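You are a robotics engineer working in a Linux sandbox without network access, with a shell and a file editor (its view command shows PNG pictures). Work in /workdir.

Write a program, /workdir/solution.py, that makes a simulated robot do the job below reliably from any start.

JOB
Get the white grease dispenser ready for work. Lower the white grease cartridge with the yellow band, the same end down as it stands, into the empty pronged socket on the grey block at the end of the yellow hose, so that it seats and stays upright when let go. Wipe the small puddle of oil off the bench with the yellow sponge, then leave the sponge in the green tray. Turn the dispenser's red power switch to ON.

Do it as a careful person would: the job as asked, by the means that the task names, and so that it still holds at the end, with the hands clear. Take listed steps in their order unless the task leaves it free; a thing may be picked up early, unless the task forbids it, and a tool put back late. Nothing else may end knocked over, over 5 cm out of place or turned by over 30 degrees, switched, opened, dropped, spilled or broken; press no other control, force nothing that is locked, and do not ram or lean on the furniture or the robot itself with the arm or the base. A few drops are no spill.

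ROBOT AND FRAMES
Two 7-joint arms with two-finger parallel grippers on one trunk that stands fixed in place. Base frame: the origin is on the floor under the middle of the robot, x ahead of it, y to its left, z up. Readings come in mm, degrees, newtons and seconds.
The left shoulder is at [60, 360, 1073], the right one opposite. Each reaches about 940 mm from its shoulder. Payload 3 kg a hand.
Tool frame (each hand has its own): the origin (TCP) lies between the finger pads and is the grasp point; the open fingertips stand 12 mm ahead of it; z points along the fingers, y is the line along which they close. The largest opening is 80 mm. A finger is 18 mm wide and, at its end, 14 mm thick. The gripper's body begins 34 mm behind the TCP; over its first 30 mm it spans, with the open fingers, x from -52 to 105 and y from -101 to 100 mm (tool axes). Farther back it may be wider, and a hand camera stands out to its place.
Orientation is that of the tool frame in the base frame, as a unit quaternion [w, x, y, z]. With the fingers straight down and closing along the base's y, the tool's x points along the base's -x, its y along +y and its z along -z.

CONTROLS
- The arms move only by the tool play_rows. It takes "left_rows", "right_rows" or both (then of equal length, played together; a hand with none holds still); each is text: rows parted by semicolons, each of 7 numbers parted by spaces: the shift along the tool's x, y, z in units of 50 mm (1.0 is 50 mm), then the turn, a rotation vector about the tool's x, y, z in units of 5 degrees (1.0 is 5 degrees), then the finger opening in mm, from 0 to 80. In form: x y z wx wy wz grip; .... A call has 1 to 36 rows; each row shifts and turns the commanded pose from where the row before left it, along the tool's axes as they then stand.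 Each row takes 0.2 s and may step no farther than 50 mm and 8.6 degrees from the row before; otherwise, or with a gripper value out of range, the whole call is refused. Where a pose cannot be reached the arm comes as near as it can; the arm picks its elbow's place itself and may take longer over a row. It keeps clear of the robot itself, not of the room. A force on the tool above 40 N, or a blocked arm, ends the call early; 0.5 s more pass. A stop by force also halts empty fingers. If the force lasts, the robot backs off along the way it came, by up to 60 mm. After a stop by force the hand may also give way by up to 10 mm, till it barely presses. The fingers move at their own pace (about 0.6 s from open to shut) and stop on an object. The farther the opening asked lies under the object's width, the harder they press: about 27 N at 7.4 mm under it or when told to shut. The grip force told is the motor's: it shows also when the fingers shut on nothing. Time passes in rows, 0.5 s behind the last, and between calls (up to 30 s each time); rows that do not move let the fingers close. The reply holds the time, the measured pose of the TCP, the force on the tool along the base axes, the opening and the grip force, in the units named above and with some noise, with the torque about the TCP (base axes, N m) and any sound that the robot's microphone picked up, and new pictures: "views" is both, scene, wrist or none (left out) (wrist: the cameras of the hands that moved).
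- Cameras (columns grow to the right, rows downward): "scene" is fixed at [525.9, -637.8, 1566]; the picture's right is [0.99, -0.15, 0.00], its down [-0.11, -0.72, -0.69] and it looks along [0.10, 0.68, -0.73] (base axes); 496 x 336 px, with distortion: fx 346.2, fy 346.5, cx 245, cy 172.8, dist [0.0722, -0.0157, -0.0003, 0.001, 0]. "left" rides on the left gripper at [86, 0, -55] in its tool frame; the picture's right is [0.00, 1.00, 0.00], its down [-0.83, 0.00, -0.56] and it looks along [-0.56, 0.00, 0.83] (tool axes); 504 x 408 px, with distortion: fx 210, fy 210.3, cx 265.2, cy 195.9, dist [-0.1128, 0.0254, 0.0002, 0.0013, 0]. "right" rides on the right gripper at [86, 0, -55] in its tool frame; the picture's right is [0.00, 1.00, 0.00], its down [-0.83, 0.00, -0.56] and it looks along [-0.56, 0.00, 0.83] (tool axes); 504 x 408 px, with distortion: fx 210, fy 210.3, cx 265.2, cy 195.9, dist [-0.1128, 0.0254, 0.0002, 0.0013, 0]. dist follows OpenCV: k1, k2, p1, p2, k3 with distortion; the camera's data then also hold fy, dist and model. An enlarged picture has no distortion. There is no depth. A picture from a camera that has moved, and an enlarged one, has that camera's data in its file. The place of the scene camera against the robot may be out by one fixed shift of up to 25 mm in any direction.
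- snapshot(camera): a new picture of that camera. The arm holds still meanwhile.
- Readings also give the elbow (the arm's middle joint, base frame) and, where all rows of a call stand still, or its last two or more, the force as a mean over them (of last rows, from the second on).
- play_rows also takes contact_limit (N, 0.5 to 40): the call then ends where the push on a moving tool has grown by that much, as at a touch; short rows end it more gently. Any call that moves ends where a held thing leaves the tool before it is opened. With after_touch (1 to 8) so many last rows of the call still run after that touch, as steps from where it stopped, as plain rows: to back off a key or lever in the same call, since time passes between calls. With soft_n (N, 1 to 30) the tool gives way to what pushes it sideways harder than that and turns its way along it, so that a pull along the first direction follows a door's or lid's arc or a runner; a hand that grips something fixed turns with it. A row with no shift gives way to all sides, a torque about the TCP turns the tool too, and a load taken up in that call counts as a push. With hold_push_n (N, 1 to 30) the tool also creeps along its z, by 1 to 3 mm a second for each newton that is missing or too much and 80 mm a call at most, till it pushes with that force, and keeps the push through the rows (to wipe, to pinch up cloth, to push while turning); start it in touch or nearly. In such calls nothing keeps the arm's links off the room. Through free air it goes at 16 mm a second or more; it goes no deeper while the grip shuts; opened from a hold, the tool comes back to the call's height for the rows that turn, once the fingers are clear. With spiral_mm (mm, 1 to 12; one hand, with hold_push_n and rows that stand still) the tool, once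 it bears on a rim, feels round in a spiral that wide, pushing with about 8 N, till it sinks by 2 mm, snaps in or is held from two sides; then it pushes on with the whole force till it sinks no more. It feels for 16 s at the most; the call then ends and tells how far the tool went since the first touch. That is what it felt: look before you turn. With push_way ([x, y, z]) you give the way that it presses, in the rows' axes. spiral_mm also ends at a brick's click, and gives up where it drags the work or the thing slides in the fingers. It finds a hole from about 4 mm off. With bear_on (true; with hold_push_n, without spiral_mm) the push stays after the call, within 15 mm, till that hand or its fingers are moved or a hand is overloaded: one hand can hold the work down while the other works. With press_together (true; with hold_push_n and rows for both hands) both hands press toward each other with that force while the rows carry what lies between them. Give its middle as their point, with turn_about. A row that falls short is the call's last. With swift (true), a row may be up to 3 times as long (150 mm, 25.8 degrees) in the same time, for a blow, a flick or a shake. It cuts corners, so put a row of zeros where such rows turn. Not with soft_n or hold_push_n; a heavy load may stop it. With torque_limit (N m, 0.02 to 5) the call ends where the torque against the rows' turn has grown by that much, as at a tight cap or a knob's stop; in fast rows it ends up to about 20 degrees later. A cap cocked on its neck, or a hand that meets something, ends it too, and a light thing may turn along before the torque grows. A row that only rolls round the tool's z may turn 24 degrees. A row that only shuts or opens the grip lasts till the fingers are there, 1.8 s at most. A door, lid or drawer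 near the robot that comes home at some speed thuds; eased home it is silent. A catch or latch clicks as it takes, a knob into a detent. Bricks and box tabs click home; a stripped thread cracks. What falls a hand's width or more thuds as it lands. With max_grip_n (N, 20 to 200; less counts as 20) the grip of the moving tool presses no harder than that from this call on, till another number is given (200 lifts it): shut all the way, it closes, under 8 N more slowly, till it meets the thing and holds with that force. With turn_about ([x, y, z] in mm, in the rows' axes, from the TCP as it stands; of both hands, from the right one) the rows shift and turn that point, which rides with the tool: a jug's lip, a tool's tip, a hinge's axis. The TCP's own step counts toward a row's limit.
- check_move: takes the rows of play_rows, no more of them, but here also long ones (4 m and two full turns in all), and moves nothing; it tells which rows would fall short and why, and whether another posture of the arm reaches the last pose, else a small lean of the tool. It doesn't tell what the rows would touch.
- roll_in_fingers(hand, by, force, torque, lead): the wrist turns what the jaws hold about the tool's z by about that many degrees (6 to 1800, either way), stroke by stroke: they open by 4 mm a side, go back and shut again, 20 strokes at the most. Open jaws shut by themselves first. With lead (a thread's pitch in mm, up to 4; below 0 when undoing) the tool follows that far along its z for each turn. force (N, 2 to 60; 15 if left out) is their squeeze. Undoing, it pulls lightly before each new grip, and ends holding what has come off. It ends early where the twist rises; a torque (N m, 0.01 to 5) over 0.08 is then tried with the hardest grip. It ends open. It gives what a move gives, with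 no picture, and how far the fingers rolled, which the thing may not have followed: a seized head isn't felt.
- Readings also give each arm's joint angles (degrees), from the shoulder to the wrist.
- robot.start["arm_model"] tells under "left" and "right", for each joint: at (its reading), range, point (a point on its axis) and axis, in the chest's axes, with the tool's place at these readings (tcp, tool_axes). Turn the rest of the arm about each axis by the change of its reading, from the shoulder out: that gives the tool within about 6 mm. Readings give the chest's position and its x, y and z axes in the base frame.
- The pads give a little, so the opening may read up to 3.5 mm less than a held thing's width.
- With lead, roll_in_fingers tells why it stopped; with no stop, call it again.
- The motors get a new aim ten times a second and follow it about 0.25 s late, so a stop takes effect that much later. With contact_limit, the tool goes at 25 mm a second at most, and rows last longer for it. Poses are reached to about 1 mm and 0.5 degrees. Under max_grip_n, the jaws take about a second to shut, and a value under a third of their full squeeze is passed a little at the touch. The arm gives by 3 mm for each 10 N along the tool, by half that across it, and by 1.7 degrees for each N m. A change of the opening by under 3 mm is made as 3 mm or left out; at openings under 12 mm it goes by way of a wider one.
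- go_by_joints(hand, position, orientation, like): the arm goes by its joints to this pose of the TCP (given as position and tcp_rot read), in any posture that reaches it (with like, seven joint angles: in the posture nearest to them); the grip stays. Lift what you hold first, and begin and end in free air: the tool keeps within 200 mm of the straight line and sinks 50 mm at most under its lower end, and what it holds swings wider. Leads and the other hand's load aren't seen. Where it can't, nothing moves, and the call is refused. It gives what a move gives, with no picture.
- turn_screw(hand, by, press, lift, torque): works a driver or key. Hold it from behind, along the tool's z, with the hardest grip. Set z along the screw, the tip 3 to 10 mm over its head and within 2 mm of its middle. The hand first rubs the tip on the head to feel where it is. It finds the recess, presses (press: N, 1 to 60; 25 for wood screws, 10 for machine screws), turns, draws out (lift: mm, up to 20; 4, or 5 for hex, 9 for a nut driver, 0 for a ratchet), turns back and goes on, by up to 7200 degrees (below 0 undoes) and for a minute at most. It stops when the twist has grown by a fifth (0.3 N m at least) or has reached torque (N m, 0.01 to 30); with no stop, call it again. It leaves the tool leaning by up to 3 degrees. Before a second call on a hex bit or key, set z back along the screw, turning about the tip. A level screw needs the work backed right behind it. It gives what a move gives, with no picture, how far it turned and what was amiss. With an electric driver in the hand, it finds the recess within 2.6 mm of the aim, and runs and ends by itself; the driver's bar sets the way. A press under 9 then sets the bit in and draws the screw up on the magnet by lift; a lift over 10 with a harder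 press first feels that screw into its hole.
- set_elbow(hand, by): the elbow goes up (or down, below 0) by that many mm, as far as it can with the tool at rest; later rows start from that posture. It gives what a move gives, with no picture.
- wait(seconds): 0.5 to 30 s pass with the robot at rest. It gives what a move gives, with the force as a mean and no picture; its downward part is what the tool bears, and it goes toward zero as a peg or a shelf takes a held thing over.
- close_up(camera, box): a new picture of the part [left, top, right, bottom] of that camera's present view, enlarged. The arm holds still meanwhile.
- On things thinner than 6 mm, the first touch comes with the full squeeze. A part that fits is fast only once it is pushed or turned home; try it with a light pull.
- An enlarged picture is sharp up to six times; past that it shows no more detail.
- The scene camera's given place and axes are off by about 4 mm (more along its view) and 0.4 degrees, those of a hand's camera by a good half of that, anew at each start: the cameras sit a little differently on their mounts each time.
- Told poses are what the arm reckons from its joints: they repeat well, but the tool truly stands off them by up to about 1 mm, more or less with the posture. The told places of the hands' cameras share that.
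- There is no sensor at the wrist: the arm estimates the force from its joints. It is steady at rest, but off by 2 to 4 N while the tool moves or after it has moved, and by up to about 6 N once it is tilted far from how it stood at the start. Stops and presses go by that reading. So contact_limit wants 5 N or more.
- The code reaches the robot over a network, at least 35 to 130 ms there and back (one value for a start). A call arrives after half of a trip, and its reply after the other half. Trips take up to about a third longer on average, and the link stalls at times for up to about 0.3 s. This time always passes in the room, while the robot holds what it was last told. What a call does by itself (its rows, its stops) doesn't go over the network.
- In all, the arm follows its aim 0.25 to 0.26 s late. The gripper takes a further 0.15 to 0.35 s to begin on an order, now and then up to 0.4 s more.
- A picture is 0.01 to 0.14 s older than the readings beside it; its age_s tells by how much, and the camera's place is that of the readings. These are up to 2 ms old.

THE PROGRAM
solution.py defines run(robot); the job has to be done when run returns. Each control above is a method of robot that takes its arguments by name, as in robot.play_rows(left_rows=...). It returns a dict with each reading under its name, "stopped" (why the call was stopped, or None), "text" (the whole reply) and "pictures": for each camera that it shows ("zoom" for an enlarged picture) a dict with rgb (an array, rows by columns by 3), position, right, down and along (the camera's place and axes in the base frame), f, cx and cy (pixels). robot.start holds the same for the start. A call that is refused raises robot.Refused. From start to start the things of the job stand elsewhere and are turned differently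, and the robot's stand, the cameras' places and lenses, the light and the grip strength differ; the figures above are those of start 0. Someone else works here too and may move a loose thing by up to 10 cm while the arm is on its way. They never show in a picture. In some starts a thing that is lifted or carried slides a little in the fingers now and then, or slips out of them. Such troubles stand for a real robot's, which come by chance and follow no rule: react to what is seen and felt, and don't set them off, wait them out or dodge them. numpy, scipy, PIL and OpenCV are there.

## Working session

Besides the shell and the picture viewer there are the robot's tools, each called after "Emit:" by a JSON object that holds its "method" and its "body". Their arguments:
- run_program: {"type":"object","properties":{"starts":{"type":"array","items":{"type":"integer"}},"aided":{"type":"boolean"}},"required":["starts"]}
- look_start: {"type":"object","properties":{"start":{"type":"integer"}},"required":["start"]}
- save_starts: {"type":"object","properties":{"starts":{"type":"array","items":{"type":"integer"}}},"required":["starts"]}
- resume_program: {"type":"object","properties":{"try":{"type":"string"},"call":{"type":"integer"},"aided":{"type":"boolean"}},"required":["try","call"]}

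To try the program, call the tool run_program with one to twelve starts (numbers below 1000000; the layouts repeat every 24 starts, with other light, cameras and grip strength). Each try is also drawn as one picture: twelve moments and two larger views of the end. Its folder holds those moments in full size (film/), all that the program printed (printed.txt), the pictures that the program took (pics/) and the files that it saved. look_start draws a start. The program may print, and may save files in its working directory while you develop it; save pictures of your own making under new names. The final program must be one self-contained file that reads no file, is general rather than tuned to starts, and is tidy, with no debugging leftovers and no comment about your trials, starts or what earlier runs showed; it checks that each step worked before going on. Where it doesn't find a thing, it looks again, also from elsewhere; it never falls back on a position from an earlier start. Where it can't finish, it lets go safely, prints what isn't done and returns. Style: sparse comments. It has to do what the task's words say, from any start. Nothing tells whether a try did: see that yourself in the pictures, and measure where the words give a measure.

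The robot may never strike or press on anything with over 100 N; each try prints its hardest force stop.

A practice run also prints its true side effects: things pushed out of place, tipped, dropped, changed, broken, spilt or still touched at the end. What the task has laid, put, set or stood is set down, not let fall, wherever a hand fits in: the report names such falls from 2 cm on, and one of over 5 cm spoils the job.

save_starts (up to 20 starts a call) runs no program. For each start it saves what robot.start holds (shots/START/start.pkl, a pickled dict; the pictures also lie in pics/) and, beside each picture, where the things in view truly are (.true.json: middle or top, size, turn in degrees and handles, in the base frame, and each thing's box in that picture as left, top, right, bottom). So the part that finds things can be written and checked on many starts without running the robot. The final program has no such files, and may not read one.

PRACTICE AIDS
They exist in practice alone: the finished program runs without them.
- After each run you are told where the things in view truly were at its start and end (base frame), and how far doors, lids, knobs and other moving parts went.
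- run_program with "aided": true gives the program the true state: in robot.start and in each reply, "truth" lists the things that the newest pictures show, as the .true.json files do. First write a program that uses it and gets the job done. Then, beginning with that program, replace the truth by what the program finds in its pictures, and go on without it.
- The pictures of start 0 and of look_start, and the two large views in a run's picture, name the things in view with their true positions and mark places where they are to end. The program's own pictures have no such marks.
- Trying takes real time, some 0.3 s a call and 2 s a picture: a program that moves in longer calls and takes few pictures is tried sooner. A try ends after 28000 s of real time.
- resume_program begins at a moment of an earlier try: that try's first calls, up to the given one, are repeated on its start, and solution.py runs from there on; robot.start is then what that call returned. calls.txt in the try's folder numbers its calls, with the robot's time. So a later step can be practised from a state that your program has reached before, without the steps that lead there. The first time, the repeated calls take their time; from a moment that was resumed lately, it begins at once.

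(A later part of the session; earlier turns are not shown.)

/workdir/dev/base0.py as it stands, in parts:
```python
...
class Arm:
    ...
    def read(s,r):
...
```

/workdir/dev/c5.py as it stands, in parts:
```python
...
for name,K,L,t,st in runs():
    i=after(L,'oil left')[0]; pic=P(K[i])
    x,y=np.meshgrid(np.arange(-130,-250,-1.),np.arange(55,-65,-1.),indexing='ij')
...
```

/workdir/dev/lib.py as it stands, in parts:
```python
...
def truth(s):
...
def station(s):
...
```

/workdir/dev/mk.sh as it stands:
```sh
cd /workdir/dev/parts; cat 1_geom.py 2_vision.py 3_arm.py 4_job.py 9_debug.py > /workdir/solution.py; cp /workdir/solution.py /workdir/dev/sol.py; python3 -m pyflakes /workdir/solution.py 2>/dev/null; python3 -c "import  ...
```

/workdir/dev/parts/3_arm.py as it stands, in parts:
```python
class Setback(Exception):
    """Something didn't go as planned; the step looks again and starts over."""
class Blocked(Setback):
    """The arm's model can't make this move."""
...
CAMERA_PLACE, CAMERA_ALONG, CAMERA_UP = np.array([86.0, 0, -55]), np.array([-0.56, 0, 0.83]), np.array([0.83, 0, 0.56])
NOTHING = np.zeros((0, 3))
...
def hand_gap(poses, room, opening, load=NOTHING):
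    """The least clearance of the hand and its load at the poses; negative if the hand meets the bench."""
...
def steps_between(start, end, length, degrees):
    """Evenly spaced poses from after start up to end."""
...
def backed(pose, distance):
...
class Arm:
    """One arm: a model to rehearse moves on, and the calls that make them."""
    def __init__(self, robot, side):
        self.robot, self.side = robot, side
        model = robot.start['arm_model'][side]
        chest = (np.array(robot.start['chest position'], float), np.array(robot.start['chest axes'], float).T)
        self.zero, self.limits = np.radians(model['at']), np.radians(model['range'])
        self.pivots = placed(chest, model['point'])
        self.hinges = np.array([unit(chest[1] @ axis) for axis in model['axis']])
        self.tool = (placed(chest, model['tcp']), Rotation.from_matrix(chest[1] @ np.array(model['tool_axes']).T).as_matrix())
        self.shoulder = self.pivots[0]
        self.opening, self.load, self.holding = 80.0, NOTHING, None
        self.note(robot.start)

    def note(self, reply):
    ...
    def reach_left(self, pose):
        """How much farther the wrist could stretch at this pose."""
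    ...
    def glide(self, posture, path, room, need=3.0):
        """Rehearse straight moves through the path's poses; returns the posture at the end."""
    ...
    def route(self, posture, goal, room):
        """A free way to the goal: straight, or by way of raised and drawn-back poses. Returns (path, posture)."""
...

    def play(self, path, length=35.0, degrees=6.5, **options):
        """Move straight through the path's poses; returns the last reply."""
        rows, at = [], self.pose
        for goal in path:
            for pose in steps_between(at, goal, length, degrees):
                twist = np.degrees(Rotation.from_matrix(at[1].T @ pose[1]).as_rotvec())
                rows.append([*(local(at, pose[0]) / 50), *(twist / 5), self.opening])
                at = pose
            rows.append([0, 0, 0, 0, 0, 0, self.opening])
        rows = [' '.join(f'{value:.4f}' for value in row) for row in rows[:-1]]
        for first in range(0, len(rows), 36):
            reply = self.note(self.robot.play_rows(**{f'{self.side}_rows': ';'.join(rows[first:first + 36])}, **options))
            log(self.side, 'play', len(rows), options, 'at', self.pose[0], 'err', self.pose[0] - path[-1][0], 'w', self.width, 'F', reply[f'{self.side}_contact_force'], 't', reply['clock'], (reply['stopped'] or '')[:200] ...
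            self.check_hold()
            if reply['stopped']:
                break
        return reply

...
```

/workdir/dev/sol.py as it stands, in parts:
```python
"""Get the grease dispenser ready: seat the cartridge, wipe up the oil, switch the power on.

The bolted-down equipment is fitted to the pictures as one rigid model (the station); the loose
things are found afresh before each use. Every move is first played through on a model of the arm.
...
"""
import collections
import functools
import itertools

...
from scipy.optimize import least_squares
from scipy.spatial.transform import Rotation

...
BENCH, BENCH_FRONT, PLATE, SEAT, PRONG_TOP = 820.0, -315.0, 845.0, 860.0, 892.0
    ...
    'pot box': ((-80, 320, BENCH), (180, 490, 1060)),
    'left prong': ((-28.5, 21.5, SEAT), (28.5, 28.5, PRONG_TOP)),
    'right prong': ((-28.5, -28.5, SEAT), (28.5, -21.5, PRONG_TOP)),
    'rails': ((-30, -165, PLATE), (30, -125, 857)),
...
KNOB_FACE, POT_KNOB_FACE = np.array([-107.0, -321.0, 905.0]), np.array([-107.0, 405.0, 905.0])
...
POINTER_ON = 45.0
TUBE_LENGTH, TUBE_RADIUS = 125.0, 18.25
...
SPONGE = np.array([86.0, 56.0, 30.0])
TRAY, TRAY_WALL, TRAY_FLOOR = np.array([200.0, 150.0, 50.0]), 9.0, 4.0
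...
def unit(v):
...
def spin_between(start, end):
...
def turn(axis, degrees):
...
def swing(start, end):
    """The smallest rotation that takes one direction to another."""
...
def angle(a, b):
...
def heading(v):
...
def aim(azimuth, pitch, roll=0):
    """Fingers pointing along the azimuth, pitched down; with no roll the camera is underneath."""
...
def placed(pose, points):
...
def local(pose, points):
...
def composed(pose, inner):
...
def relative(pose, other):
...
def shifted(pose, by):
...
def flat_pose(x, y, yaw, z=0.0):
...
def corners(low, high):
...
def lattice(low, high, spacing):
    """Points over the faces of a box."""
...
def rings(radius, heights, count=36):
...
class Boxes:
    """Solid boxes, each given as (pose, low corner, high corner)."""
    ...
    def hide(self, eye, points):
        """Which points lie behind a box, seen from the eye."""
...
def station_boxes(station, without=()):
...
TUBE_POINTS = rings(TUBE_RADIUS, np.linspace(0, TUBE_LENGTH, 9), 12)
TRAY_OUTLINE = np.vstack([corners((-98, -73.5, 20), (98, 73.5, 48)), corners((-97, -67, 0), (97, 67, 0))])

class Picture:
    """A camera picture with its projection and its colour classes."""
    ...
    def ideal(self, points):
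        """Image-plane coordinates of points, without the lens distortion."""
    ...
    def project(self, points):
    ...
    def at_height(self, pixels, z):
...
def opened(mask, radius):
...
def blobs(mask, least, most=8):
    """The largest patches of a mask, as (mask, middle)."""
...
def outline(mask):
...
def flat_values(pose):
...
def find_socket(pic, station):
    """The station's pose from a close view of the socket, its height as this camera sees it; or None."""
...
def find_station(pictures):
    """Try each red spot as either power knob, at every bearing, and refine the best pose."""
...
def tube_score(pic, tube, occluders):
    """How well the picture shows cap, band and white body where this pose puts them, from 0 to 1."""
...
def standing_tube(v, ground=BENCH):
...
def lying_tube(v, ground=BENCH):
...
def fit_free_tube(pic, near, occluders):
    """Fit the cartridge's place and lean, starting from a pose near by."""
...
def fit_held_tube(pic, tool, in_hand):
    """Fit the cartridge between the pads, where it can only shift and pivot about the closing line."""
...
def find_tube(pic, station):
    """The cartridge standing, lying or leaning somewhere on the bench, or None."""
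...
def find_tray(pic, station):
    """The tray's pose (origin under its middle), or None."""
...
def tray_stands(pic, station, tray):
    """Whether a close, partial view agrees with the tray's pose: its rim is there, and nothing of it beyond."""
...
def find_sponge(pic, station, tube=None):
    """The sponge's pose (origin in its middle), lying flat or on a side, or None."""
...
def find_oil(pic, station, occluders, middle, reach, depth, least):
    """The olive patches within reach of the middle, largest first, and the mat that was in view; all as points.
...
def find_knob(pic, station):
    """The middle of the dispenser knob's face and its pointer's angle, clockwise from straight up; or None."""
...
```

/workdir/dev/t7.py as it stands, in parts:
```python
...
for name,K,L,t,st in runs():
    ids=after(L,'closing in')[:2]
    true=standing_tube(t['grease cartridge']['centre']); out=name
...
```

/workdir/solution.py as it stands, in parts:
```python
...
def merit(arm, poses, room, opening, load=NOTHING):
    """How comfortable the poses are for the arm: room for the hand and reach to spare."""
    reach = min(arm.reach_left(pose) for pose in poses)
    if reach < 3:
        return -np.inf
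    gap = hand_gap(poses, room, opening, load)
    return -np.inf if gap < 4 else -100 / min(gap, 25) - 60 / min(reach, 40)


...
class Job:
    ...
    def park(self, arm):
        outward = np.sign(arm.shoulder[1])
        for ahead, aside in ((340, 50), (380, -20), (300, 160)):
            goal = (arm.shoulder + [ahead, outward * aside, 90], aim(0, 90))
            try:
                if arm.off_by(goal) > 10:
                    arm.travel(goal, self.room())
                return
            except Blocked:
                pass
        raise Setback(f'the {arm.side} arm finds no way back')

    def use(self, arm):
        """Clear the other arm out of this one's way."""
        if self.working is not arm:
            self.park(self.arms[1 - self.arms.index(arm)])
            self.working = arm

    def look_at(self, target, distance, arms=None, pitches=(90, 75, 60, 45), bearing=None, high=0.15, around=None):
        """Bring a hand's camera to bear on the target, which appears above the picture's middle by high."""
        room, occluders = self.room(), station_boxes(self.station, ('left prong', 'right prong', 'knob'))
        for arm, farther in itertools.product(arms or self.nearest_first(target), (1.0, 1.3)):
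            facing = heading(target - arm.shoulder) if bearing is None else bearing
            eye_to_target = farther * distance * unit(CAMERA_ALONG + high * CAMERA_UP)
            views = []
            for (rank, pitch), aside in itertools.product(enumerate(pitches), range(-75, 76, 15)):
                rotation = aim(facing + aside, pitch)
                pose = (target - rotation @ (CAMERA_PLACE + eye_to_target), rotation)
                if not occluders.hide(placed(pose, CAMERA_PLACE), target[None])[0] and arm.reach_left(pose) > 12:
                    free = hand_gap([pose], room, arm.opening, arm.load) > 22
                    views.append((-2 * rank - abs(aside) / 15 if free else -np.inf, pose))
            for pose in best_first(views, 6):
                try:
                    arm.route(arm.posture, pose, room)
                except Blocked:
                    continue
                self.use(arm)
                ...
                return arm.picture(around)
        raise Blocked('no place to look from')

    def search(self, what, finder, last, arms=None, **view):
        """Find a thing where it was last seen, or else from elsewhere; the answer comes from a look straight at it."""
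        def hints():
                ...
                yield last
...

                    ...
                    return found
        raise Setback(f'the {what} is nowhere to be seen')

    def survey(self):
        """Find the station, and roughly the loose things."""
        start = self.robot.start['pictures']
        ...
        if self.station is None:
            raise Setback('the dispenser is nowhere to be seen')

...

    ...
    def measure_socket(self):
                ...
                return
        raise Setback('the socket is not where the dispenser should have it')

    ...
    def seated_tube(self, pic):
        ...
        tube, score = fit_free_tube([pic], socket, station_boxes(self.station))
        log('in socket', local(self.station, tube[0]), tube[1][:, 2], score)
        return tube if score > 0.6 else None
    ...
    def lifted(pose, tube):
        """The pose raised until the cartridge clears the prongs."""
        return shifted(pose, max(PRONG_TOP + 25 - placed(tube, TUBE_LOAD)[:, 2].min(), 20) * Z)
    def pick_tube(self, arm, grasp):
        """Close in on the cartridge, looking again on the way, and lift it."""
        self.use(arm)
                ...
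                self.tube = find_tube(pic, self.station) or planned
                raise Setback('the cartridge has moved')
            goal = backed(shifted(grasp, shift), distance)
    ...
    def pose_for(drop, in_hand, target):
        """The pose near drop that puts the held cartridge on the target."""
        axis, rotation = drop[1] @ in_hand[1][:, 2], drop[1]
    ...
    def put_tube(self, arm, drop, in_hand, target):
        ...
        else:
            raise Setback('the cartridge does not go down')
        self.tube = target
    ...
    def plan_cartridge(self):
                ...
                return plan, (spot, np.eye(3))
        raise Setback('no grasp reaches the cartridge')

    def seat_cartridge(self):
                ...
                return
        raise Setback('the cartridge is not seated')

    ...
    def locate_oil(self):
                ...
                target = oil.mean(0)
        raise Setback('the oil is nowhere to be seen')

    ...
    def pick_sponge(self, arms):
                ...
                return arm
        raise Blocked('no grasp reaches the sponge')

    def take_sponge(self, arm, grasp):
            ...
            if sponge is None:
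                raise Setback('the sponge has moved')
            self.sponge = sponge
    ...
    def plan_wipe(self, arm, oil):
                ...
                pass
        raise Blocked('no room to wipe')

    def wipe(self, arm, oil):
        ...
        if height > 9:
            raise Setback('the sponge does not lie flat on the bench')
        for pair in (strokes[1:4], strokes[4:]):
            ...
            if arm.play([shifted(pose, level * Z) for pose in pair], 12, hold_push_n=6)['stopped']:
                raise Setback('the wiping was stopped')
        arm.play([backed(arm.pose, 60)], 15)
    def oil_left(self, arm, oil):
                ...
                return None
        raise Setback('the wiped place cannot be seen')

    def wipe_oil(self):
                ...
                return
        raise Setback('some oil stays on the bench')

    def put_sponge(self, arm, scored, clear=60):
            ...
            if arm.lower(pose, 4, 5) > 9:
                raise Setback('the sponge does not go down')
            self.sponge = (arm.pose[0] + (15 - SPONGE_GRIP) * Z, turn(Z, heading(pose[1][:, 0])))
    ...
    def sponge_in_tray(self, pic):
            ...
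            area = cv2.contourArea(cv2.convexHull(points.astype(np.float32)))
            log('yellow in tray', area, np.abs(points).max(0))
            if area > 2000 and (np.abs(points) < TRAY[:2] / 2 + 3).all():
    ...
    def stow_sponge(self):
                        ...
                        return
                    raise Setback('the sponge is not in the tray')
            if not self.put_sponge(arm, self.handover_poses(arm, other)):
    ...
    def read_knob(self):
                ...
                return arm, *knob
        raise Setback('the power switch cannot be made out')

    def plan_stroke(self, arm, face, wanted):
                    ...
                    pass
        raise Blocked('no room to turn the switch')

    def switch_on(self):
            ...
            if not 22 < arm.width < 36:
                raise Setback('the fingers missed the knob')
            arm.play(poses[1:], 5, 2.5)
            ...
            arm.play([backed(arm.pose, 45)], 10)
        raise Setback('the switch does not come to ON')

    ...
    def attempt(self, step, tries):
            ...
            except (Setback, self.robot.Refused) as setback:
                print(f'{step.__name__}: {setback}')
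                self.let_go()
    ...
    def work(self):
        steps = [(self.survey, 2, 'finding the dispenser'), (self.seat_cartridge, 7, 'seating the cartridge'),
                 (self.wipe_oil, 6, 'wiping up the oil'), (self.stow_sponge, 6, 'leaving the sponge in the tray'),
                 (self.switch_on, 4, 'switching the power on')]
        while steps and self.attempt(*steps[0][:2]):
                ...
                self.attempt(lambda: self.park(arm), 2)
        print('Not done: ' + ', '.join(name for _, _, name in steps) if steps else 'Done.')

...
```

```bash
cd /workdir/dev/parts; cp 3_arm.py /tmp/3_old.py; cp 4_job.py /tmp/4_old.py
python3 - <<'E'
s=open('3_arm.py').read()
s=s.replace("""        self.opening, self.load, self.holding = 80.0, NOTHING, None
        self.note(robot.start)""","""        self.opening, self.holding, self.in_hand, self.load = 80.0, None, None, NOTHING
        self.note(robot.start)""")
i=s.index("    def play(self, path")
s=s[:i]+'''    def send(self, rows, **options):
        text = ';'.join(' '.join(f'{value:.4f}' for value in row) for row in rows)
        return self.note(self.robot.play_rows(**{f'{self.side}_rows': text}, **options))

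    def play(self, path, length=35.0, degrees=6.5, **options):
        """Move straight through the path's poses, pausing at each corner; returns why it was stopped, or None."""
        rows, at = [], self.pose
        for goal in path:
            if rows:
                rows.append([0, 0, 0, 0, 0, 0, self.opening])
            for pose in steps_between(at, goal, length, degrees):
                shift, rotation = relative(at, pose)
                rows.append([*(shift / 50), *(np.degrees(spin_between(np.eye(3), rotation)) / 5), self.opening])
                at = pose
        for first in range(0, len(rows), 36):
            reply = self.send(rows[first:first + 36], **options)
            log(self.side, 'play', len(rows), options, 'at', self.pose[0], 'err', self.pose[0] - path[-1][0], 'w', self.width, 'F', reply[f'{self.side}_contact_force'], 't', reply['clock'], (reply['stopped'] or '')[:90].replace('the force on the tool changed by as much as was','touch'), [l for l in reply['text'].split('\\n') if 'heard' in l] or '')
            self.check_hold()
            if reply['stopped']:
                return reply['stopped']
        return None

    def check_hold(self):
        if self.holding and self.width < 2.5:
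            what, self.holding, self.load = self.holding, None, NOTHING
            raise Setback(f'the {what} slipped out of the fingers')

    def off_by(self, goal):
        return max(np.linalg.norm(goal[0] - self.pose[0]), 100 * np.linalg.norm(spin_between(self.pose[1], goal[1])))

    def move(self, path, length=35.0, degrees=6.5, within=2.5, **options):
        """Move through free air and make sure of arriving."""
        stopped = self.play(path, length, degrees, **options)
        if not stopped and within < self.off_by(path[-1]) < 20:
            stopped = self.play(path[-1:], 5, 2, **options)
        if self.off_by(path[-1]) > within + 2:
            raise Setback(f'the {self.side} hand fell short: {stopped}')

    def travel(self, goal, room):
        self.move(self.route(self.posture, goal, room)[0], *((22, 5) if self.holding else (35, 6.5)))

    def lower(self, goal, force):
        """Go down until the load touches, a little past the goal at most; returns the height over the goal."""
        for _ in range(3):
            before = self.pose[0][2]
            stopped = self.play([shifted(goal, -7 * Z)], 4, contact_limit=force)
            if not stopped or self.pose[0][2] - goal[0][2] < 2 or before - self.pose[0][2] < 2.5:
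                break
        return self.pose[0][2] - goal[0][2]

    def set_fingers(self, opening, steps=1):
        self.opening = opening
        self.send([[0, 0, 0, 0, 0, 0, width] for width in np.linspace(self.width, opening, steps + 1)[1:].clip(0, 80)])
        log(self.side, 'fingers', opening, self.width)

    def hold(self, what, pose, points):
        self.holding, self.in_hand = what, relative(self.pose, pose)
        self.load = placed(self.in_hand, points)

    def grasp(self, what, widths, pose, points):
        self.set_fingers(0)
        if not widths[0] < self.width < widths[1]:
            raise Setback(f'the fingers closed to {self.width:.0f} mm, which is not the {what}')
        self.hold(what, pose, points)

    def release(self, opening):
        self.holding, self.load = None, NOTHING
        self.set_fingers(opening, 4)

    def picture(self, around=None, past_load=True):
        """A picture from the hand's camera; enlarged to the given points, if any."""
        own = (self.pose, self.width, self.load if past_load else NOTHING)
        pic = Picture(keep(self.robot.snapshot(camera=self.side)['pictures'][self.side], *own), *own)
        if around is None:
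            return pic
        pixels, size = pic.project(around), np.array([pic.width, pic.height])
        half = size / 2 * np.clip((np.ptp(pixels, axis=0) / size).max(), 0.2, 1.0)
        middle = np.clip((pixels.min(0) + pixels.max(0)) / 2, half, size - half)
        box = [int(v) for v in (*(middle - half), *(middle + half))]
        return Picture(keep(self.robot.close_up(camera=self.side, box=box)['pictures']['zoom'], *own), *own)


'''
open('3_arm.py','w').write(s)
s=open('1_geom.py').read()
s=s.replace("import collections\nimport functools","import collections\nimport contextlib\nimport functools").replace("from scipy.spatial.transform","from scipy.spatial import KDTree\nfrom scipy.spatial.transform")
open('1_geom.py','w').write(s)
s=open('2_vision.py').read()
s=s.replace("TRAY_OUTLINE = np","SPONGE_POINTS = lattice(-SPONGE / 2, SPONGE / 2, 15)\nTRAY_OUTLINE = np",1)
open('2_vision.py','w').write(s)
E
cat > 4_job.py <<'E'
# Ways to hold the cartridge: pitch and roll against its axis, and depth under its top.
WATCHED_HOLDS = [(pitch, 0, 19) for pitch in (20, 30, 40, 50, 60, 75, 90)]
OTHER_HOLDS = [(0, 0, 30), (10, 0, 25), (0, 180, 30), (15, 180, 30), (30, 180, 19)]
MIDDLE_HOLDS = [(pitch, roll, 55) for pitch in (0, 25, -25) for roll in (0, 180)]
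TUBE_OPENING, SPONGE_OPENING, KNOB_OPENING, KNOB_GRIP = 60.0, 76.0, 48.0, 8.0


def best_first(scored, most):
    return [item for score, item in sorted(scored, key=lambda pair: -pair[0])[:most] if score > -np.inf]


def merit(arm, poses, room, opening, load=NOTHING):
    """How comfortable the poses are for the arm: room for the hand and reach to spare."""
    reach = min(arm.reach_left(pose) for pose in poses)
    if reach < 3:
        return -np.inf
    gap = hand_gap(poses, room, opening, load)
    return -np.inf if gap < 4 else -100 / min(gap, 25) - 60 / min(reach, 40)


def twist(arm, pose):
    return angle(pose[1][:, 1], arm.pose[1][:, 1]) / 90


def lean(tube):
    return angle(tube[1][:, 2], Z)


def lowest(pose, points):
    return placed(pose, points)[:, 2].min()


def lifted(pose, tube):
    """The pose raised until the cartridge clears the prongs."""
    return shifted(pose, max(PRONG_TOP + 22 - lowest(tube, TUBE_POINTS), 20) * Z)


def tube_holds(arm, tube, room, hold, along=None):
    """The best poses for one way of holding the cartridge, with their merit; along is a preferred direction."""
    pitch, roll, depth = hold
    scored = []
    for azimuth in range(0, 360, 10):
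        pose = (placed(tube, (TUBE_LENGTH - depth) * Z), tube[1] @ aim(azimuth, pitch, roll))
        pose = backed(pose, 4 if lean(tube) > 60 else 0)
        if arm.reach_left(pose) > 3:
            awkward = angle(pose[1][:, 2], unit(pose[0] - arm.shoulder) - Z) / 60
            awkward += 0 if along is None else angle(turn(Z, azimuth) @ X, along) / 60
            scored.append((merit(arm, [pose, backed(pose, 45)], room, TUBE_OPENING) - awkward, pose))
    return [pair for pair in sorted(scored, key=lambda pair: -pair[0])[:7:2] if pair[0] > -np.inf]


def pose_for(arm, drop, target):
    """The pose near drop that puts the held cartridge on the target."""
    axis, rotation = drop[1] @ arm.in_hand[1][:, 2], drop[1]
    if angle(axis, target[1][:, 2]) > 1.5:
        rotation = swing(axis, target[1][:, 2]) @ rotation
    return placed(target, 10 * Z) - rotation @ placed(arm.in_hand, 10 * Z), rotation


def sponge_grasps(sponge):
    """The two poses that take the sponge from above, across its narrower side."""
    height = np.abs(sponge[1][2]) @ SPONGE
    lengthwise = next(axis for axis in sponge[1].T if abs(axis[2]) < 0.7)
    position = sponge[0] + (max(22, height - 26) - height / 2) * Z
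    return [(position, aim(heading(lengthwise) + half, 90)) for half in (0, 180)]


def resting(load, ground, azimuth):
    """The pose, fingers down, at which the load rests on this point."""
    return ground + load[:, 2].max() * Z, aim(azimuth, 90)


def wipe_strokes(oil, load, azimuth, way, overrun):
    """Poses that land the sponge beside the oil and draw it to and fro over all of it."""
    lane, footprint = np.cross(Z, way), load @ aim(azimuth, 90).T
    along, beside = oil @ way, oil @ lane
    near, far = along.min() - (footprint @ way).max() - 5, along.max() + overrun
    spread = max(np.ptp(beside) / 2 - (footprint @ lane).max() + 14, 7)
    lanes = (beside.min() + beside.max()) / 2 + spread * np.array([0, 0, -1, -1, 1, 1, 0, 0])
    return [resting(load, way * end + lane * offset + BENCH * Z, azimuth) for end, offset in zip([near, far, far, near] * 2, lanes)]


class Job:
    def __init__(self, robot):
        self.robot = robot
        self.arms = [Arm(robot, side) for side in ('left', 'right')]
        self.station = self.tube = self.sponge = self.tray = self.oil = self.working = None
        self.upset = False

    def room(self, *without):
        """Everything to keep clear of, but for the named things and those in a hand."""
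        without += tuple(arm.holding for arm in self.arms)
        room = station_boxes(self.station, without)
        for name, pose, boxes in (('cartridge', self.tube, tube_boxes), ('sponge', self.sponge, sponge_boxes),
                                  ('tray', self.tray, tray_boxes)):
            if pose is not None and name not in without:
                room += boxes(pose)
        return room

    def at(self, x, y, z=BENCH):
        return placed(self.station, (x, y, z))

    def nearest_first(self, point):
        return sorted(self.arms, key=lambda arm: np.linalg.norm(arm.shoulder - point))

    def free_spots(self, radius, near, *without):
        """Places on the open mat with at least this much room around them, the nearest first."""
        room = self.room(*without)
        spots = [self.at(x, y) for x in range(-270, 1, 30) for y in range(-240, 331, 30) if x - radius >= BENCH_FRONT]
        spots = [spot for spot in spots if room.gap(spot[None] + 15 * Z, far=radius) >= radius]
        return sorted(spots, key=lambda spot: np.linalg.norm(spot - near))

    def park(self, arm):
        outward = np.sign(arm.shoulder[1])
        for ahead, aside in ((340, 50), (380, -20), (300, 160)):
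            goal = (arm.shoulder + [ahead, outward * aside, 90], aim(0, 90))
            with contextlib.suppress(Blocked):
                if arm.off_by(goal) > 10:
                    arm.travel(goal, self.room())
                return
        raise Setback(f'the {arm.side} arm finds no way back')

    def use(self, arm):
        """Clear the other arm out of this one's way."""
        if self.working is not arm:
            self.park(self.arms[1 - self.arms.index(arm)])
            self.working = arm

    def reach_for(self, arm, grasp, distance, opening):
        self.use(arm)
        arm.set_fingers(opening)
        arm.travel(backed(grasp, distance), self.room())

    # Looking

    def scene(self):
        return Picture(keep(self.robot.snapshot(camera='scene')['pictures']['scene']))

    def look_at(self, target, distance, arms=None, pitches=(90, 75, 60, 45), bearing=None, high=0.15, around=None):
        """Bring a hand's camera to bear on the target, which appears above the picture's middle by high."""
        room, occluders = self.room(), station_boxes(self.station, ('left prong', 'right prong', 'knob'))
        for arm, farther in itertools.product(arms or self.nearest_first(target), (1.0, 1.3)):
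            facing = heading(target - arm.shoulder) if bearing is None else bearing
            eye_to_target = farther * distance * unit(CAMERA_ALONG + high * CAMERA_UP)
            views = []
            for (rank, pitch), aside in itertools.product(enumerate(pitches), range(-75, 76, 15)):
                rotation = aim(facing + aside, pitch)
                pose = (target - rotation @ (CAMERA_PLACE + eye_to_target), rotation)
                if not occluders.hide(placed(pose, CAMERA_PLACE), target[None])[0] and arm.reach_left(pose) > 12:
                    free = hand_gap([pose], room, arm.opening, arm.load) > 22
                    over_bench = not arm.holding or local(self.station, pose[0])[0] > BENCH_FRONT + 50
                    views.append((-2 * rank - abs(aside) / 15 if free and over_bench else -np.inf, pose))
            for pose in best_first(views, 6):
                with contextlib.suppress(Blocked):
                    arm.route(arm.posture, pose, room)
                    self.use(arm)
                    arm.travel(pose, room)
                    return arm.picture(around)
        raise Blocked('no place to look from')

    def search(self, what, finder, last, arms=None, middle=np.zeros(3), **view):
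        """Find a thing where it was last seen, or else from elsewhere; the answer comes from a look straight at it."""
        def hints():
            yield last
            yield finder(self.scene())
            for x, y in ((-120, 170), (-210, -280), (-200, 420), (60, 170), (-120, -100), (-220, -500)):
                with contextlib.suppress(Blocked):
                    yield finder(self.look_at(self.at(x, y, BENCH + 20), 380, arms))

        for found in hints():
            with contextlib.suppress(Blocked):
                for _ in range(3):
                    if found is not None:
                        before, found = found, finder(self.look_at(placed(found, middle) + 15 * Z, 300, arms, **view))
                        if found is not None and np.linalg.norm(found[0] - before[0]) < 45:
                            log('found', what, found[0], local(self.station, found[0]), heading(found[1][:, 0]), found[1][:, 2])
                            return found
        raise Setback(f'the {what} is nowhere to be seen')

    def survey(self):
        """Find the station, and roughly the loose things."""
        for swivel in (35, -70, 35):
            pictures = [arm.picture() for arm in self.arms] + [self.scene()]
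            self.station = find_station(pictures)
            if self.station is not None:
                break
            for arm in self.arms:
                arm.move([(arm.pose[0] + 10 * Z, turn(Z, swivel) @ arm.pose[1])])
        else:
            raise Setback('the dispenser is nowhere to be seen')

        def best_view(finder, *known):
            found = [(pic, finder(pic, self.station, *known)) for pic in pictures]
            found = [(pic.on_hand - np.linalg.norm(pic.ideal(pose[0])) / 2, pose) for pic, pose in found if pose is not None]
            return next(iter(best_first(found, 1)), None)

        self.tube = best_view(find_tube)
        self.sponge = best_view(find_sponge, self.tube)
        self.tray = best_view(find_tray)
        log('station', self.station[0], heading(self.station[1][:, 0]))

    # The cartridge

    def socket(self):
        return self.at(0, 0, SEAT), np.eye(3)

    def measure_socket(self, arm, drop):
        """The seat as this hand's camera sees it from the side that it will come from, so that its own offset cancels."""
        around = placed(self.station, corners((-105, -75, BENCH), (70, 70, SEAT)))
        bearing = heading(np.cross(drop[1][:, 1], Z))
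        for aside in (0, -30, 30):
            pic = self.look_at(self.at(0, 0, SEAT), 200, [arm], (65, 75, 55), bearing + aside, 0.2, around)
            found = find_socket(pic, self.station)
            if found is not None:
                log('socket', found[0], heading(found[1][:, 0]))
                known = np.array(flat_values(self.station))
                self.station = flat_pose(*(known + (flat_values(found) - known) * [0.6, 0.6, 0.15]))
                return placed(found, SEAT * Z), np.eye(3)
        raise Setback('the socket is not where the dispenser should have it')

    def tube_in_socket(self, pic):
        occluders = station_boxes(self.station)
        if tube_score(pic, self.socket(), occluders) < 0.35:
            return None
        tube, score = fit_free_tube(pic, self.socket(), occluders)
        log('in socket', local(self.station, tube[0]), tube[1][:, 2], score)
        return tube if score > 0.6 else None

    def locate_tube(self):
        self.tube = self.search('cartridge', lambda pic: self.tube_in_socket(pic) or find_tube(pic, self.station),
                                self.tube, middle=45 * Z, pitches=(75, 60, 90, 45))

    def plan_tube(self, target, holds):
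        """An arm, a grasp and a pose to let go at, which together take the cartridge to the target; or None."""
        room, options = self.room('cartridge'), []
        along = self.station[1][:, 0] if lean(target) < 60 else None
        for arm, hold in itertools.product(self.arms, holds):
            grasps = tube_holds(arm, self.tube, room, hold)
            drops = tube_holds(arm, target, room, hold, along) if grasps else []
            options += [(a + b - abs(hold[0] - 45) / 30 - hold[1] / 90, (arm, grasp, drop))
                        for (a, grasp), (b, drop) in itertools.product(grasps, drops)]
        rehearsed = {}
        for arm, grasp, drop in best_first(options, 60):
            with contextlib.suppress(Blocked):
                if id(grasp) not in rehearsed:
                    rehearsed[id(grasp)] = None
                    posture = arm.route(arm.posture._replace(opening=TUBE_OPENING), backed(grasp, 80), self.room())[1]
                    posture = arm.glide(posture, [grasp], room)
                    posture = arm.glide(posture._replace(opening=37), [lifted(grasp, self.tube)], room)
                    rehearsed[id(grasp)] = posture._replace(load=local(grasp, placed(self.tube, TUBE_POINTS)))
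                if rehearsed[id(grasp)] is not None:
                    posture = arm.route(rehearsed[id(grasp)], lifted(drop, target), room)[1]
                    arm.glide(posture._replace(opening=TUBE_OPENING, load=NOTHING), [drop, backed(drop, 70)], room)
                    log('plan', arm.side, 'grasp', grasp[1][:, 2], 'x', grasp[1][:, 0], 'drop', drop[1][:, 2], 'to', target[0], target[1][:, 2])
                    return arm, grasp, drop
        return None

    def plan_staging(self):
        """A handier place for a cartridge that no grasp takes straight to the socket, and the plan to get it there."""
        spots = self.free_spots(75, self.at(-150, 130), 'cartridge')
        spots = [spot for spot in spots if lean(self.tube) > 60 or np.linalg.norm(spot - self.tube[0]) > 40][:9:4]
        targets = [((spot, np.eye(3)), WATCHED_HOLDS + OTHER_HOLDS) for spot in spots]
        if lean(self.tube) > 60:
            for spot, aside in itertools.product(spots, (90, -90)):
                bearing = heading(spot - self.nearest_first(spot)[0].shoulder) + aside
                targets.append((lying_tube([*spot[:2], bearing]), MIDDLE_HOLDS))
        for target, holds in targets:
            plan = self.plan_tube(target, holds)
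            if plan:
                return *plan, target
        raise Setback('no grasp reaches the cartridge')

    def pick_tube(self, arm, grasp):
        """Close in on the cartridge, looking again on the way, and lift it."""
        self.reach_for(arm, grasp, 80, TUBE_OPENING)
        grip = local(self.tube, grasp[0])
        for distance in (40, 0):
            pic = arm.picture()
            tube, score = fit_free_tube(pic, self.tube, station_boxes(self.station))
            shift = placed(tube, grip) - grasp[0]
            log('closing in', tube[0], shift, score)
            if score < 0.6 or np.linalg.norm(shift) > 12:
                self.tube = find_tube(pic, self.station) or self.tube
                raise Setback('the cartridge has moved')
            shift[2] = 0 if lean(self.tube) > 60 else shift[2]
            goal = backed(shifted(grasp, shift), distance)
            arm.glide(arm.posture, [goal], self.room('cartridge'), 0.5)
            arm.move([goal], 12, within=1.2)
        self.tube = shifted(self.tube, shift)
        arm.grasp('cartridge', (31, 42), self.tube, TUBE_POINTS)
        arm.move([lifted(arm.pose, self.tube)], 12)

    @staticmethod
    def watch_tube(arm):
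        """See how the cartridge sits in the fingers now; returns whether it has slid."""
        tube, score = fit_held_tube(arm.picture(past_load=False), arm.pose, arm.in_hand)
        slide = local(arm.pose, tube[0]) - arm.in_hand[0]
        log('in hand', slide, 'grip', local(arm.pose, placed(tube, 105 * Z)), tube[1][:, 2], score)
        if score > 0.55:
            arm.hold('cartridge', tube, TUBE_POINTS)
        return score > 0.55 and np.linalg.norm(slide) > 2.5

    def put_tube(self, arm, drop, target):
        """Carry the cartridge over the target, lower it until it bears there, and let go."""
        self.watch_tube(arm)
        arm.travel(lifted(pose_for(arm, drop, target), target), self.room())
        nudges = [(0, 0, 0), (0, 2.5, 0), (0, -2.5, 0), (4, 0, 0), (-4, 0, 0), (0, 5, 0), (0, -5, 0)]
        for _ in range(8):
            self.watch_tube(arm)
            goal = shifted(pose_for(arm, drop, target), self.station[1] @ nudges[0])
            arm.glide(arm.posture._replace(load=NOTHING), [shifted(goal, 45 * Z), goal], self.room(), 0.5)
            arm.move([shifted(goal, 45 * Z)], 8, 3, within=0.9)
            arm.lower(goal, 6)
            slid = self.watch_tube(arm)
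            log('foot', placed(arm.pose, arm.in_hand[0]) - target[0])
            if lowest(arm.pose, arm.load) < lowest(target, TUBE_POINTS) + 4.5 and angle(composed(arm.pose, arm.in_hand)[1][:, 2], target[1][:, 2]) < 4:
                self.tube = target
                arm.release(TUBE_OPENING)
                arm.move([backed(arm.pose, 70)], 10)
                return
            nudges = nudges if slid else nudges[1:] + nudges[:1]
            arm.move([lifted(arm.pose, composed(arm.pose, arm.in_hand))], 10)
        raise Setback('the cartridge does not go down')

    def seat_cartridge(self):
        for tolerance in (5, 8, 11, 11):
            self.locate_tube()
            plan = self.plan_tube(self.socket(), WATCHED_HOLDS)
            arm, grasp, drop, target = (*plan, self.measure_socket(plan[0], plan[2])) if plan else self.plan_staging()
            self.pick_tube(arm, grasp)
            self.put_tube(arm, drop, target)
            tube = self.tube_in_socket(arm.picture()) if plan else None
            log('seated', tube and tube[0] - target[0])
            if tube and lean(tube) < 4 and np.linalg.norm(tube[0] - target[0]) < tolerance:
                return
        raise Setback('the cartridge is not seated')

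    # The sponge

    def locate_sponge(self, arms=None):
        self.sponge = self.search('sponge', lambda pic: find_sponge(pic, self.station, self.tube), self.sponge, arms)

    def locate_tray(self, arms=None, high=0.15):
        self.tray = self.search('tray', lambda pic: find_tray(pic, self.station), self.tray, arms, high=high)

    def sponge_load(self):
        return local(sponge_grasps(self.sponge)[0], placed(self.sponge, SPONGE_POINTS))

    def plan_sponge(self, arms):
        """The first of the arms that can take the sponge, and its grasp."""
        room = self.room('sponge')
        for arm in arms:
            scored = [(merit(arm, [grasp, backed(grasp, 60)], room, SPONGE_OPENING) - twist(arm, grasp), grasp)
                      for grasp in sponge_grasps(self.sponge)]
            for grasp in best_first(scored, 2):
                with contextlib.suppress(Blocked):
                    posture = arm.route(arm.posture._replace(opening=SPONGE_OPENING), backed(grasp, 90), self.room())[1]
                    arm.glide(posture, [grasp], room)
                    return arm, grasp
        raise Blocked('no grasp reaches the sponge')

    def pick_sponge(self, arms):
        """Close in on the sponge, looking again on the way, and lift it; returns the arm."""
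        arm, grasp = self.plan_sponge(arms)
        self.reach_for(arm, grasp, 90, SPONGE_OPENING)
        for distance in (45, 0):
            sponge = find_sponge(arm.picture(), self.station, self.tube)
            self.sponge = sponge or self.sponge
            goal = min(sponge_grasps(self.sponge), key=lambda pose: twist(arm, pose))
            log('closing in', sponge and sponge[0], goal[0] - grasp[0], angle(goal[1][:, 0], grasp[1][:, 0]))
            if sponge is None or np.linalg.norm(goal[0] - grasp[0]) > 12 or twist(arm, goal) > 0.15:
                raise Setback('the sponge has moved')
            arm.glide(arm.posture, [backed(goal, distance)], self.room('sponge'), 0.5)
            arm.move([backed(goal, distance)], 12)
        arm.grasp('sponge', (3, 50), self.sponge, SPONGE_POINTS)
        arm.move([backed(arm.pose, 70)], 15)
        return arm

    def hover(self, arm, scored):
        """Bring the sponge over the best of the poses that the arm can set it down at; returns that pose."""
        room = self.room()
        for pose in best_first(scored, 20):
            with contextlib.suppress(Blocked):
                posture = arm.route(arm.posture, backed(pose, 70), room)[1]
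                arm.glide(posture._replace(opening=SPONGE_OPENING), [pose], room, 2.0)
                arm.travel(backed(pose, 70), room)
                return pose
        raise Blocked('no way to set the sponge down')

    def put_sponge(self, arm, pose):
        if arm.lower(pose, 5) > 25:
            arm.move([backed(pose, 70)], 12)
            raise Setback('the sponge does not go down')
        self.sponge = composed(arm.pose, arm.in_hand)
        arm.release(SPONGE_OPENING)
        arm.move([backed(arm.pose, 75)], 8)

    def bench_poses(self, arms):
        """Poses that leave the sponge on the mat within reach of all these arms, of which the first holds it."""
        room, load, scored = self.room(), self.sponge_load(), []
        for spot, azimuth in itertools.product(self.free_spots(60, self.sponge[0]), range(0, 360, 30)):
            pose = resting(load, spot, azimuth)
            if min(arm.reach_left(pose) for arm in arms) > 12:
                comfort = sum(merit(arm, [pose], room, 80, load) for arm in arms)
                scored.append((comfort - twist(arms[0], pose) - np.linalg.norm(spot - self.sponge[0]) / 300, pose))
        return scored

    def sponge_to(self, able):
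        """Get the sponge into the hand of one of these arms, by way of the bench if need be; returns that arm."""
        if not able:
            raise Blocked('neither arm reaches there with the sponge')
        arm = next((arm for arm in self.arms if arm.holding), None)
        arm = arm or self.pick_sponge(able + [arm for arm in self.arms if arm not in able])
        if arm not in able:
            self.put_sponge(arm, self.hover(arm, self.bench_poses([arm, able[0]])))
            self.locate_sponge(able)
            arm = self.pick_sponge(able)
        return arm

    # The oil

    def locate_oil(self):
        for x, y in ((-200, 20), (-200, -250), (-150, 300), (0, 170)):
            target = self.at(x, y)
            with contextlib.suppress(Blocked):
                for _ in range(2):
                    patches = find_oil(self.look_at(target, 300), self.station, self.room(), target, 220, 0.09, 300)[0]
                    if not patches:
                        break
                    if np.linalg.norm(patches[0].mean(0) - target) < 70:
                        log('oil', local(self.station, patches[0]).min(0), local(self.station, patches[0]).max(0))
                        return patches[0]
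                    target = patches[0].mean(0)
        raise Setback('the oil is nowhere to be seen')

    def wipe_options(self, arm, oil):
        room, load, scored = self.room('sponge'), self.sponge_load(), []
        for azimuth, aside, overrun in itertools.product(range(0, 360, 15), (90, 270, 0, 180), (5, -8)):
            strokes = wipe_strokes(oil, load, azimuth, turn(Z, azimuth + aside) @ X, overrun)
            if min(local(self.station, placed(pose, load))[:, 0].min() for pose in strokes) > BENCH_FRONT + 3:
                comfort = merit(arm, strokes[2:6], room, 24, load) - twist(arm, strokes[0])
                scored.append((comfort + overrun / 5 - (aside % 180 == 0), strokes))
        return best_first(scored, 25)

    def plan_wipe(self, arm, oil):
        room = self.room()
        for strokes in self.wipe_options(arm, oil):
            with contextlib.suppress(Blocked):
                arm.glide(arm.route(arm.posture, backed(strokes[0], 60), room)[1], strokes, room)
                return strokes
        raise Blocked('no room to wipe')

    def wipe(self, arm, oil):
        strokes = self.plan_wipe(arm, oil)
        arm.travel(backed(strokes[0], 60), self.room())
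        if arm.lower(strokes[0], 5) > 12:
            raise Setback('the sponge does not lie flat on the bench')
        for part in (strokes[1:4], strokes[4:]):
            level = arm.pose[0][2] - strokes[0][0][2]
            if arm.play([shifted(pose, level * Z) for pose in part], 12, hold_push_n=6):
                raise Setback('the wiping was stopped')
        arm.play([backed(arm.pose, 60)], 15)

    def oil_left(self, arm):
        """Look at the wiped place, past the sponge; returns the points where oil still shows."""
        middle, puddle, unseen = self.oil.mean(0), KDTree(self.oil), self.oil
        for aside in (0, 45, -45):
            pic = self.look_at(middle, 230, [arm], (90, 75), heading(middle - arm.shoulder) + aside, 0.4)
            patches, mat = find_oil(pic, self.station, self.room(), middle, 90, 0.065, 8)
            log('oil left', [(2.25 * len(patch), local(self.station, patch.mean(0))) for patch in patches], len(mat))
            patches = [patch for patch in patches if puddle.query(patch)[0].min() < 20]
            unseen = unseen[KDTree(mat).query(unseen)[0] > 3]
            if patches or len(unseen) < 0.05 * len(self.oil):
                return np.vstack(patches + [NOTHING])
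        raise Setback('the wiped place cannot be seen')

    def wipe_oil(self):
        self.locate_tray()
        if self.oil is None:
            self.oil = self.locate_oil()
        self.locate_sponge()
        able = [arm for arm in self.nearest_first(self.oil.mean(0)) if self.wipe_options(arm, self.oil)]

        def serves_throughout(arm):
            poses = [resting(SPONGE_POINTS, point, 0) for point in (self.sponge[0], self.oil.mean(0), self.tray[0])]
            return min(arm.reach_left(pose) for pose in poses) > 25

        able.sort(key=lambda arm: not serves_throughout(arm))
        arm, oil = self.sponge_to(able), self.oil
        for _ in range(4):
            self.wipe(arm, oil)
            oil = self.oil_left(arm)
            if not len(oil):
                return
        if len(oil) > 0.03 * len(self.oil):
            raise Setback('some oil stays on the bench')
        print('A faint speck stays on the mat, however often it is wiped.')

    # The tray

    def tray_poses(self, arm):
        room, load, scored = self.room('sponge'), self.sponge_load(), []
        for x, y, azimuth in itertools.product((-35, 0, 35), (-18, 0, 18), range(0, 360, 15)):
            pose = resting(load, placed(self.tray, (x, y, TRAY_FLOOR)), heading(self.tray[1][:, 0]) + azimuth)
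            if arm.reach_left(pose) > 8 and room.gap(placed(pose, load)) > 12:
                comfort = sum(merit(arm, [pose], things, SPONGE_OPENING) for things in (room, station_boxes(self.station)))
                scored.append((comfort - twist(arm, pose) - np.hypot(x, y) / 20, pose))
        return scored

    def sponge_in_tray(self):
        """Whether a fresh look shows the sponge within the tray's walls."""
        self.locate_tray([self.working] + self.nearest_first(self.tray[0]))
        pic = self.working.picture()
        for blob, _ in blobs(opened(pic.yellow, 2), 80, 4):
            points = local(self.tray, pic.at_height(outline(blob), BENCH + TRAY_FLOOR + 22))[:, :2]
            area = cv2.contourArea(cv2.convexHull(points.astype(np.float32)))
            log('yellow in tray', area, np.abs(points).max(0))
            if area > 2000 and (np.abs(points) < TRAY[:2] / 2 + 3).all():
                return True
        return False

    def stow_sponge(self):
        if not any(arm.holding for arm in self.arms):
            self.locate_tray()
            try:
                self.locate_sponge()
                self.plan_sponge(self.arms)
            except Setback:
                if self.sponge_in_tray():
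                    return
                raise
        for _ in range(4):
            arm = self.sponge_to([arm for arm in self.nearest_first(self.tray[0]) if best_first(self.tray_poses(arm), 1)])
            pose = self.hover(arm, self.tray_poses(arm))
            if tray_stands(arm.picture(), self.station, self.tray):
                break
            before = self.tray
            self.locate_tray([arm], 0.45)
            if np.abs(placed(before, TRAY_OUTLINE)[:, None] - placed(self.tray, TRAY_OUTLINE)).max(2).min(1).max() < 8:
                pose = self.hover(arm, self.tray_poses(arm))
                break
        else:
            raise Setback('the tray keeps moving')
        self.put_sponge(arm, pose)
        if not self.sponge_in_tray():
            raise Setback('the sponge is not in the tray')

    # The switch

    def read_knob(self):
        guess = placed(self.station, KNOB_FACE)
        around = placed(self.station, corners(KNOB_FACE - 30, KNOB_FACE + 30))
        arm = self.nearest_first(guess)[0]
        for aside, distance in ((0, 150), (15, 190), (-15, 190)):
            bearing = heading(self.station[1][:, 0]) + aside
            knob = find_knob(self.look_at(guess, distance, [arm], (55, 65, 75), bearing, 0.0, around), self.station)
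            log('knob', knob)
            if knob is not None:
                return arm, *knob
        raise Setback('the power switch cannot be made out')

    def plan_stroke(self, arm, face, wanted):
        """The poses of one turn of the knob, as long as the room allows wherever the tray stands, and its angle."""
        room = self.room('knob', 'tray') + Boxes([(self.station, (BENCH_FRONT, -520, BENCH), (-80, -120, BENCH + TRAY[2]))])
        axis, bearing = self.station[1][:, 0], heading(self.station[1][:, 0])
        for stroke in (min(wanted, longest) for longest in (35, 24, 16, 10)):
            scored = []
            for pitch, middle in itertools.product((40, 44, 47, 50, 52), (-16, -8, 0, 8, 16)):
                poses = [(face + KNOB_GRIP * axis, turn(axis, middle + part * stroke) @ aim(bearing, pitch)) for part in (-0.5, 0, 0.5)]
                scored.append((merit(arm, poses, room, KNOB_OPENING) - abs(middle) / 16, poses))
            for poses in best_first(scored, 8):
                with contextlib.suppress(Blocked):
                    posture = arm.route(arm.posture._replace(opening=KNOB_OPENING), backed(poses[0], 45), self.room())[1]
                    arm.glide(posture, poses + [backed(poses[-1], 45)], room)
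                    log('stroke', stroke, hand_gap(poses, room, KNOB_OPENING), 90 - angle(poses[1][1][:, 2], -Z))
                    return poses, stroke
        raise Blocked('no room to turn the switch')

    def switch_on(self):
        to_the_stop = False
        for _ in range(12):
            arm, face, pointer = self.read_knob()
            if to_the_stop and pointer > POINTER_ON - 4:
                return
            wanted = max(POINTER_ON - pointer, 0) + 7
            poses, stroke = self.plan_stroke(arm, face, wanted)
            to_the_stop = stroke == wanted
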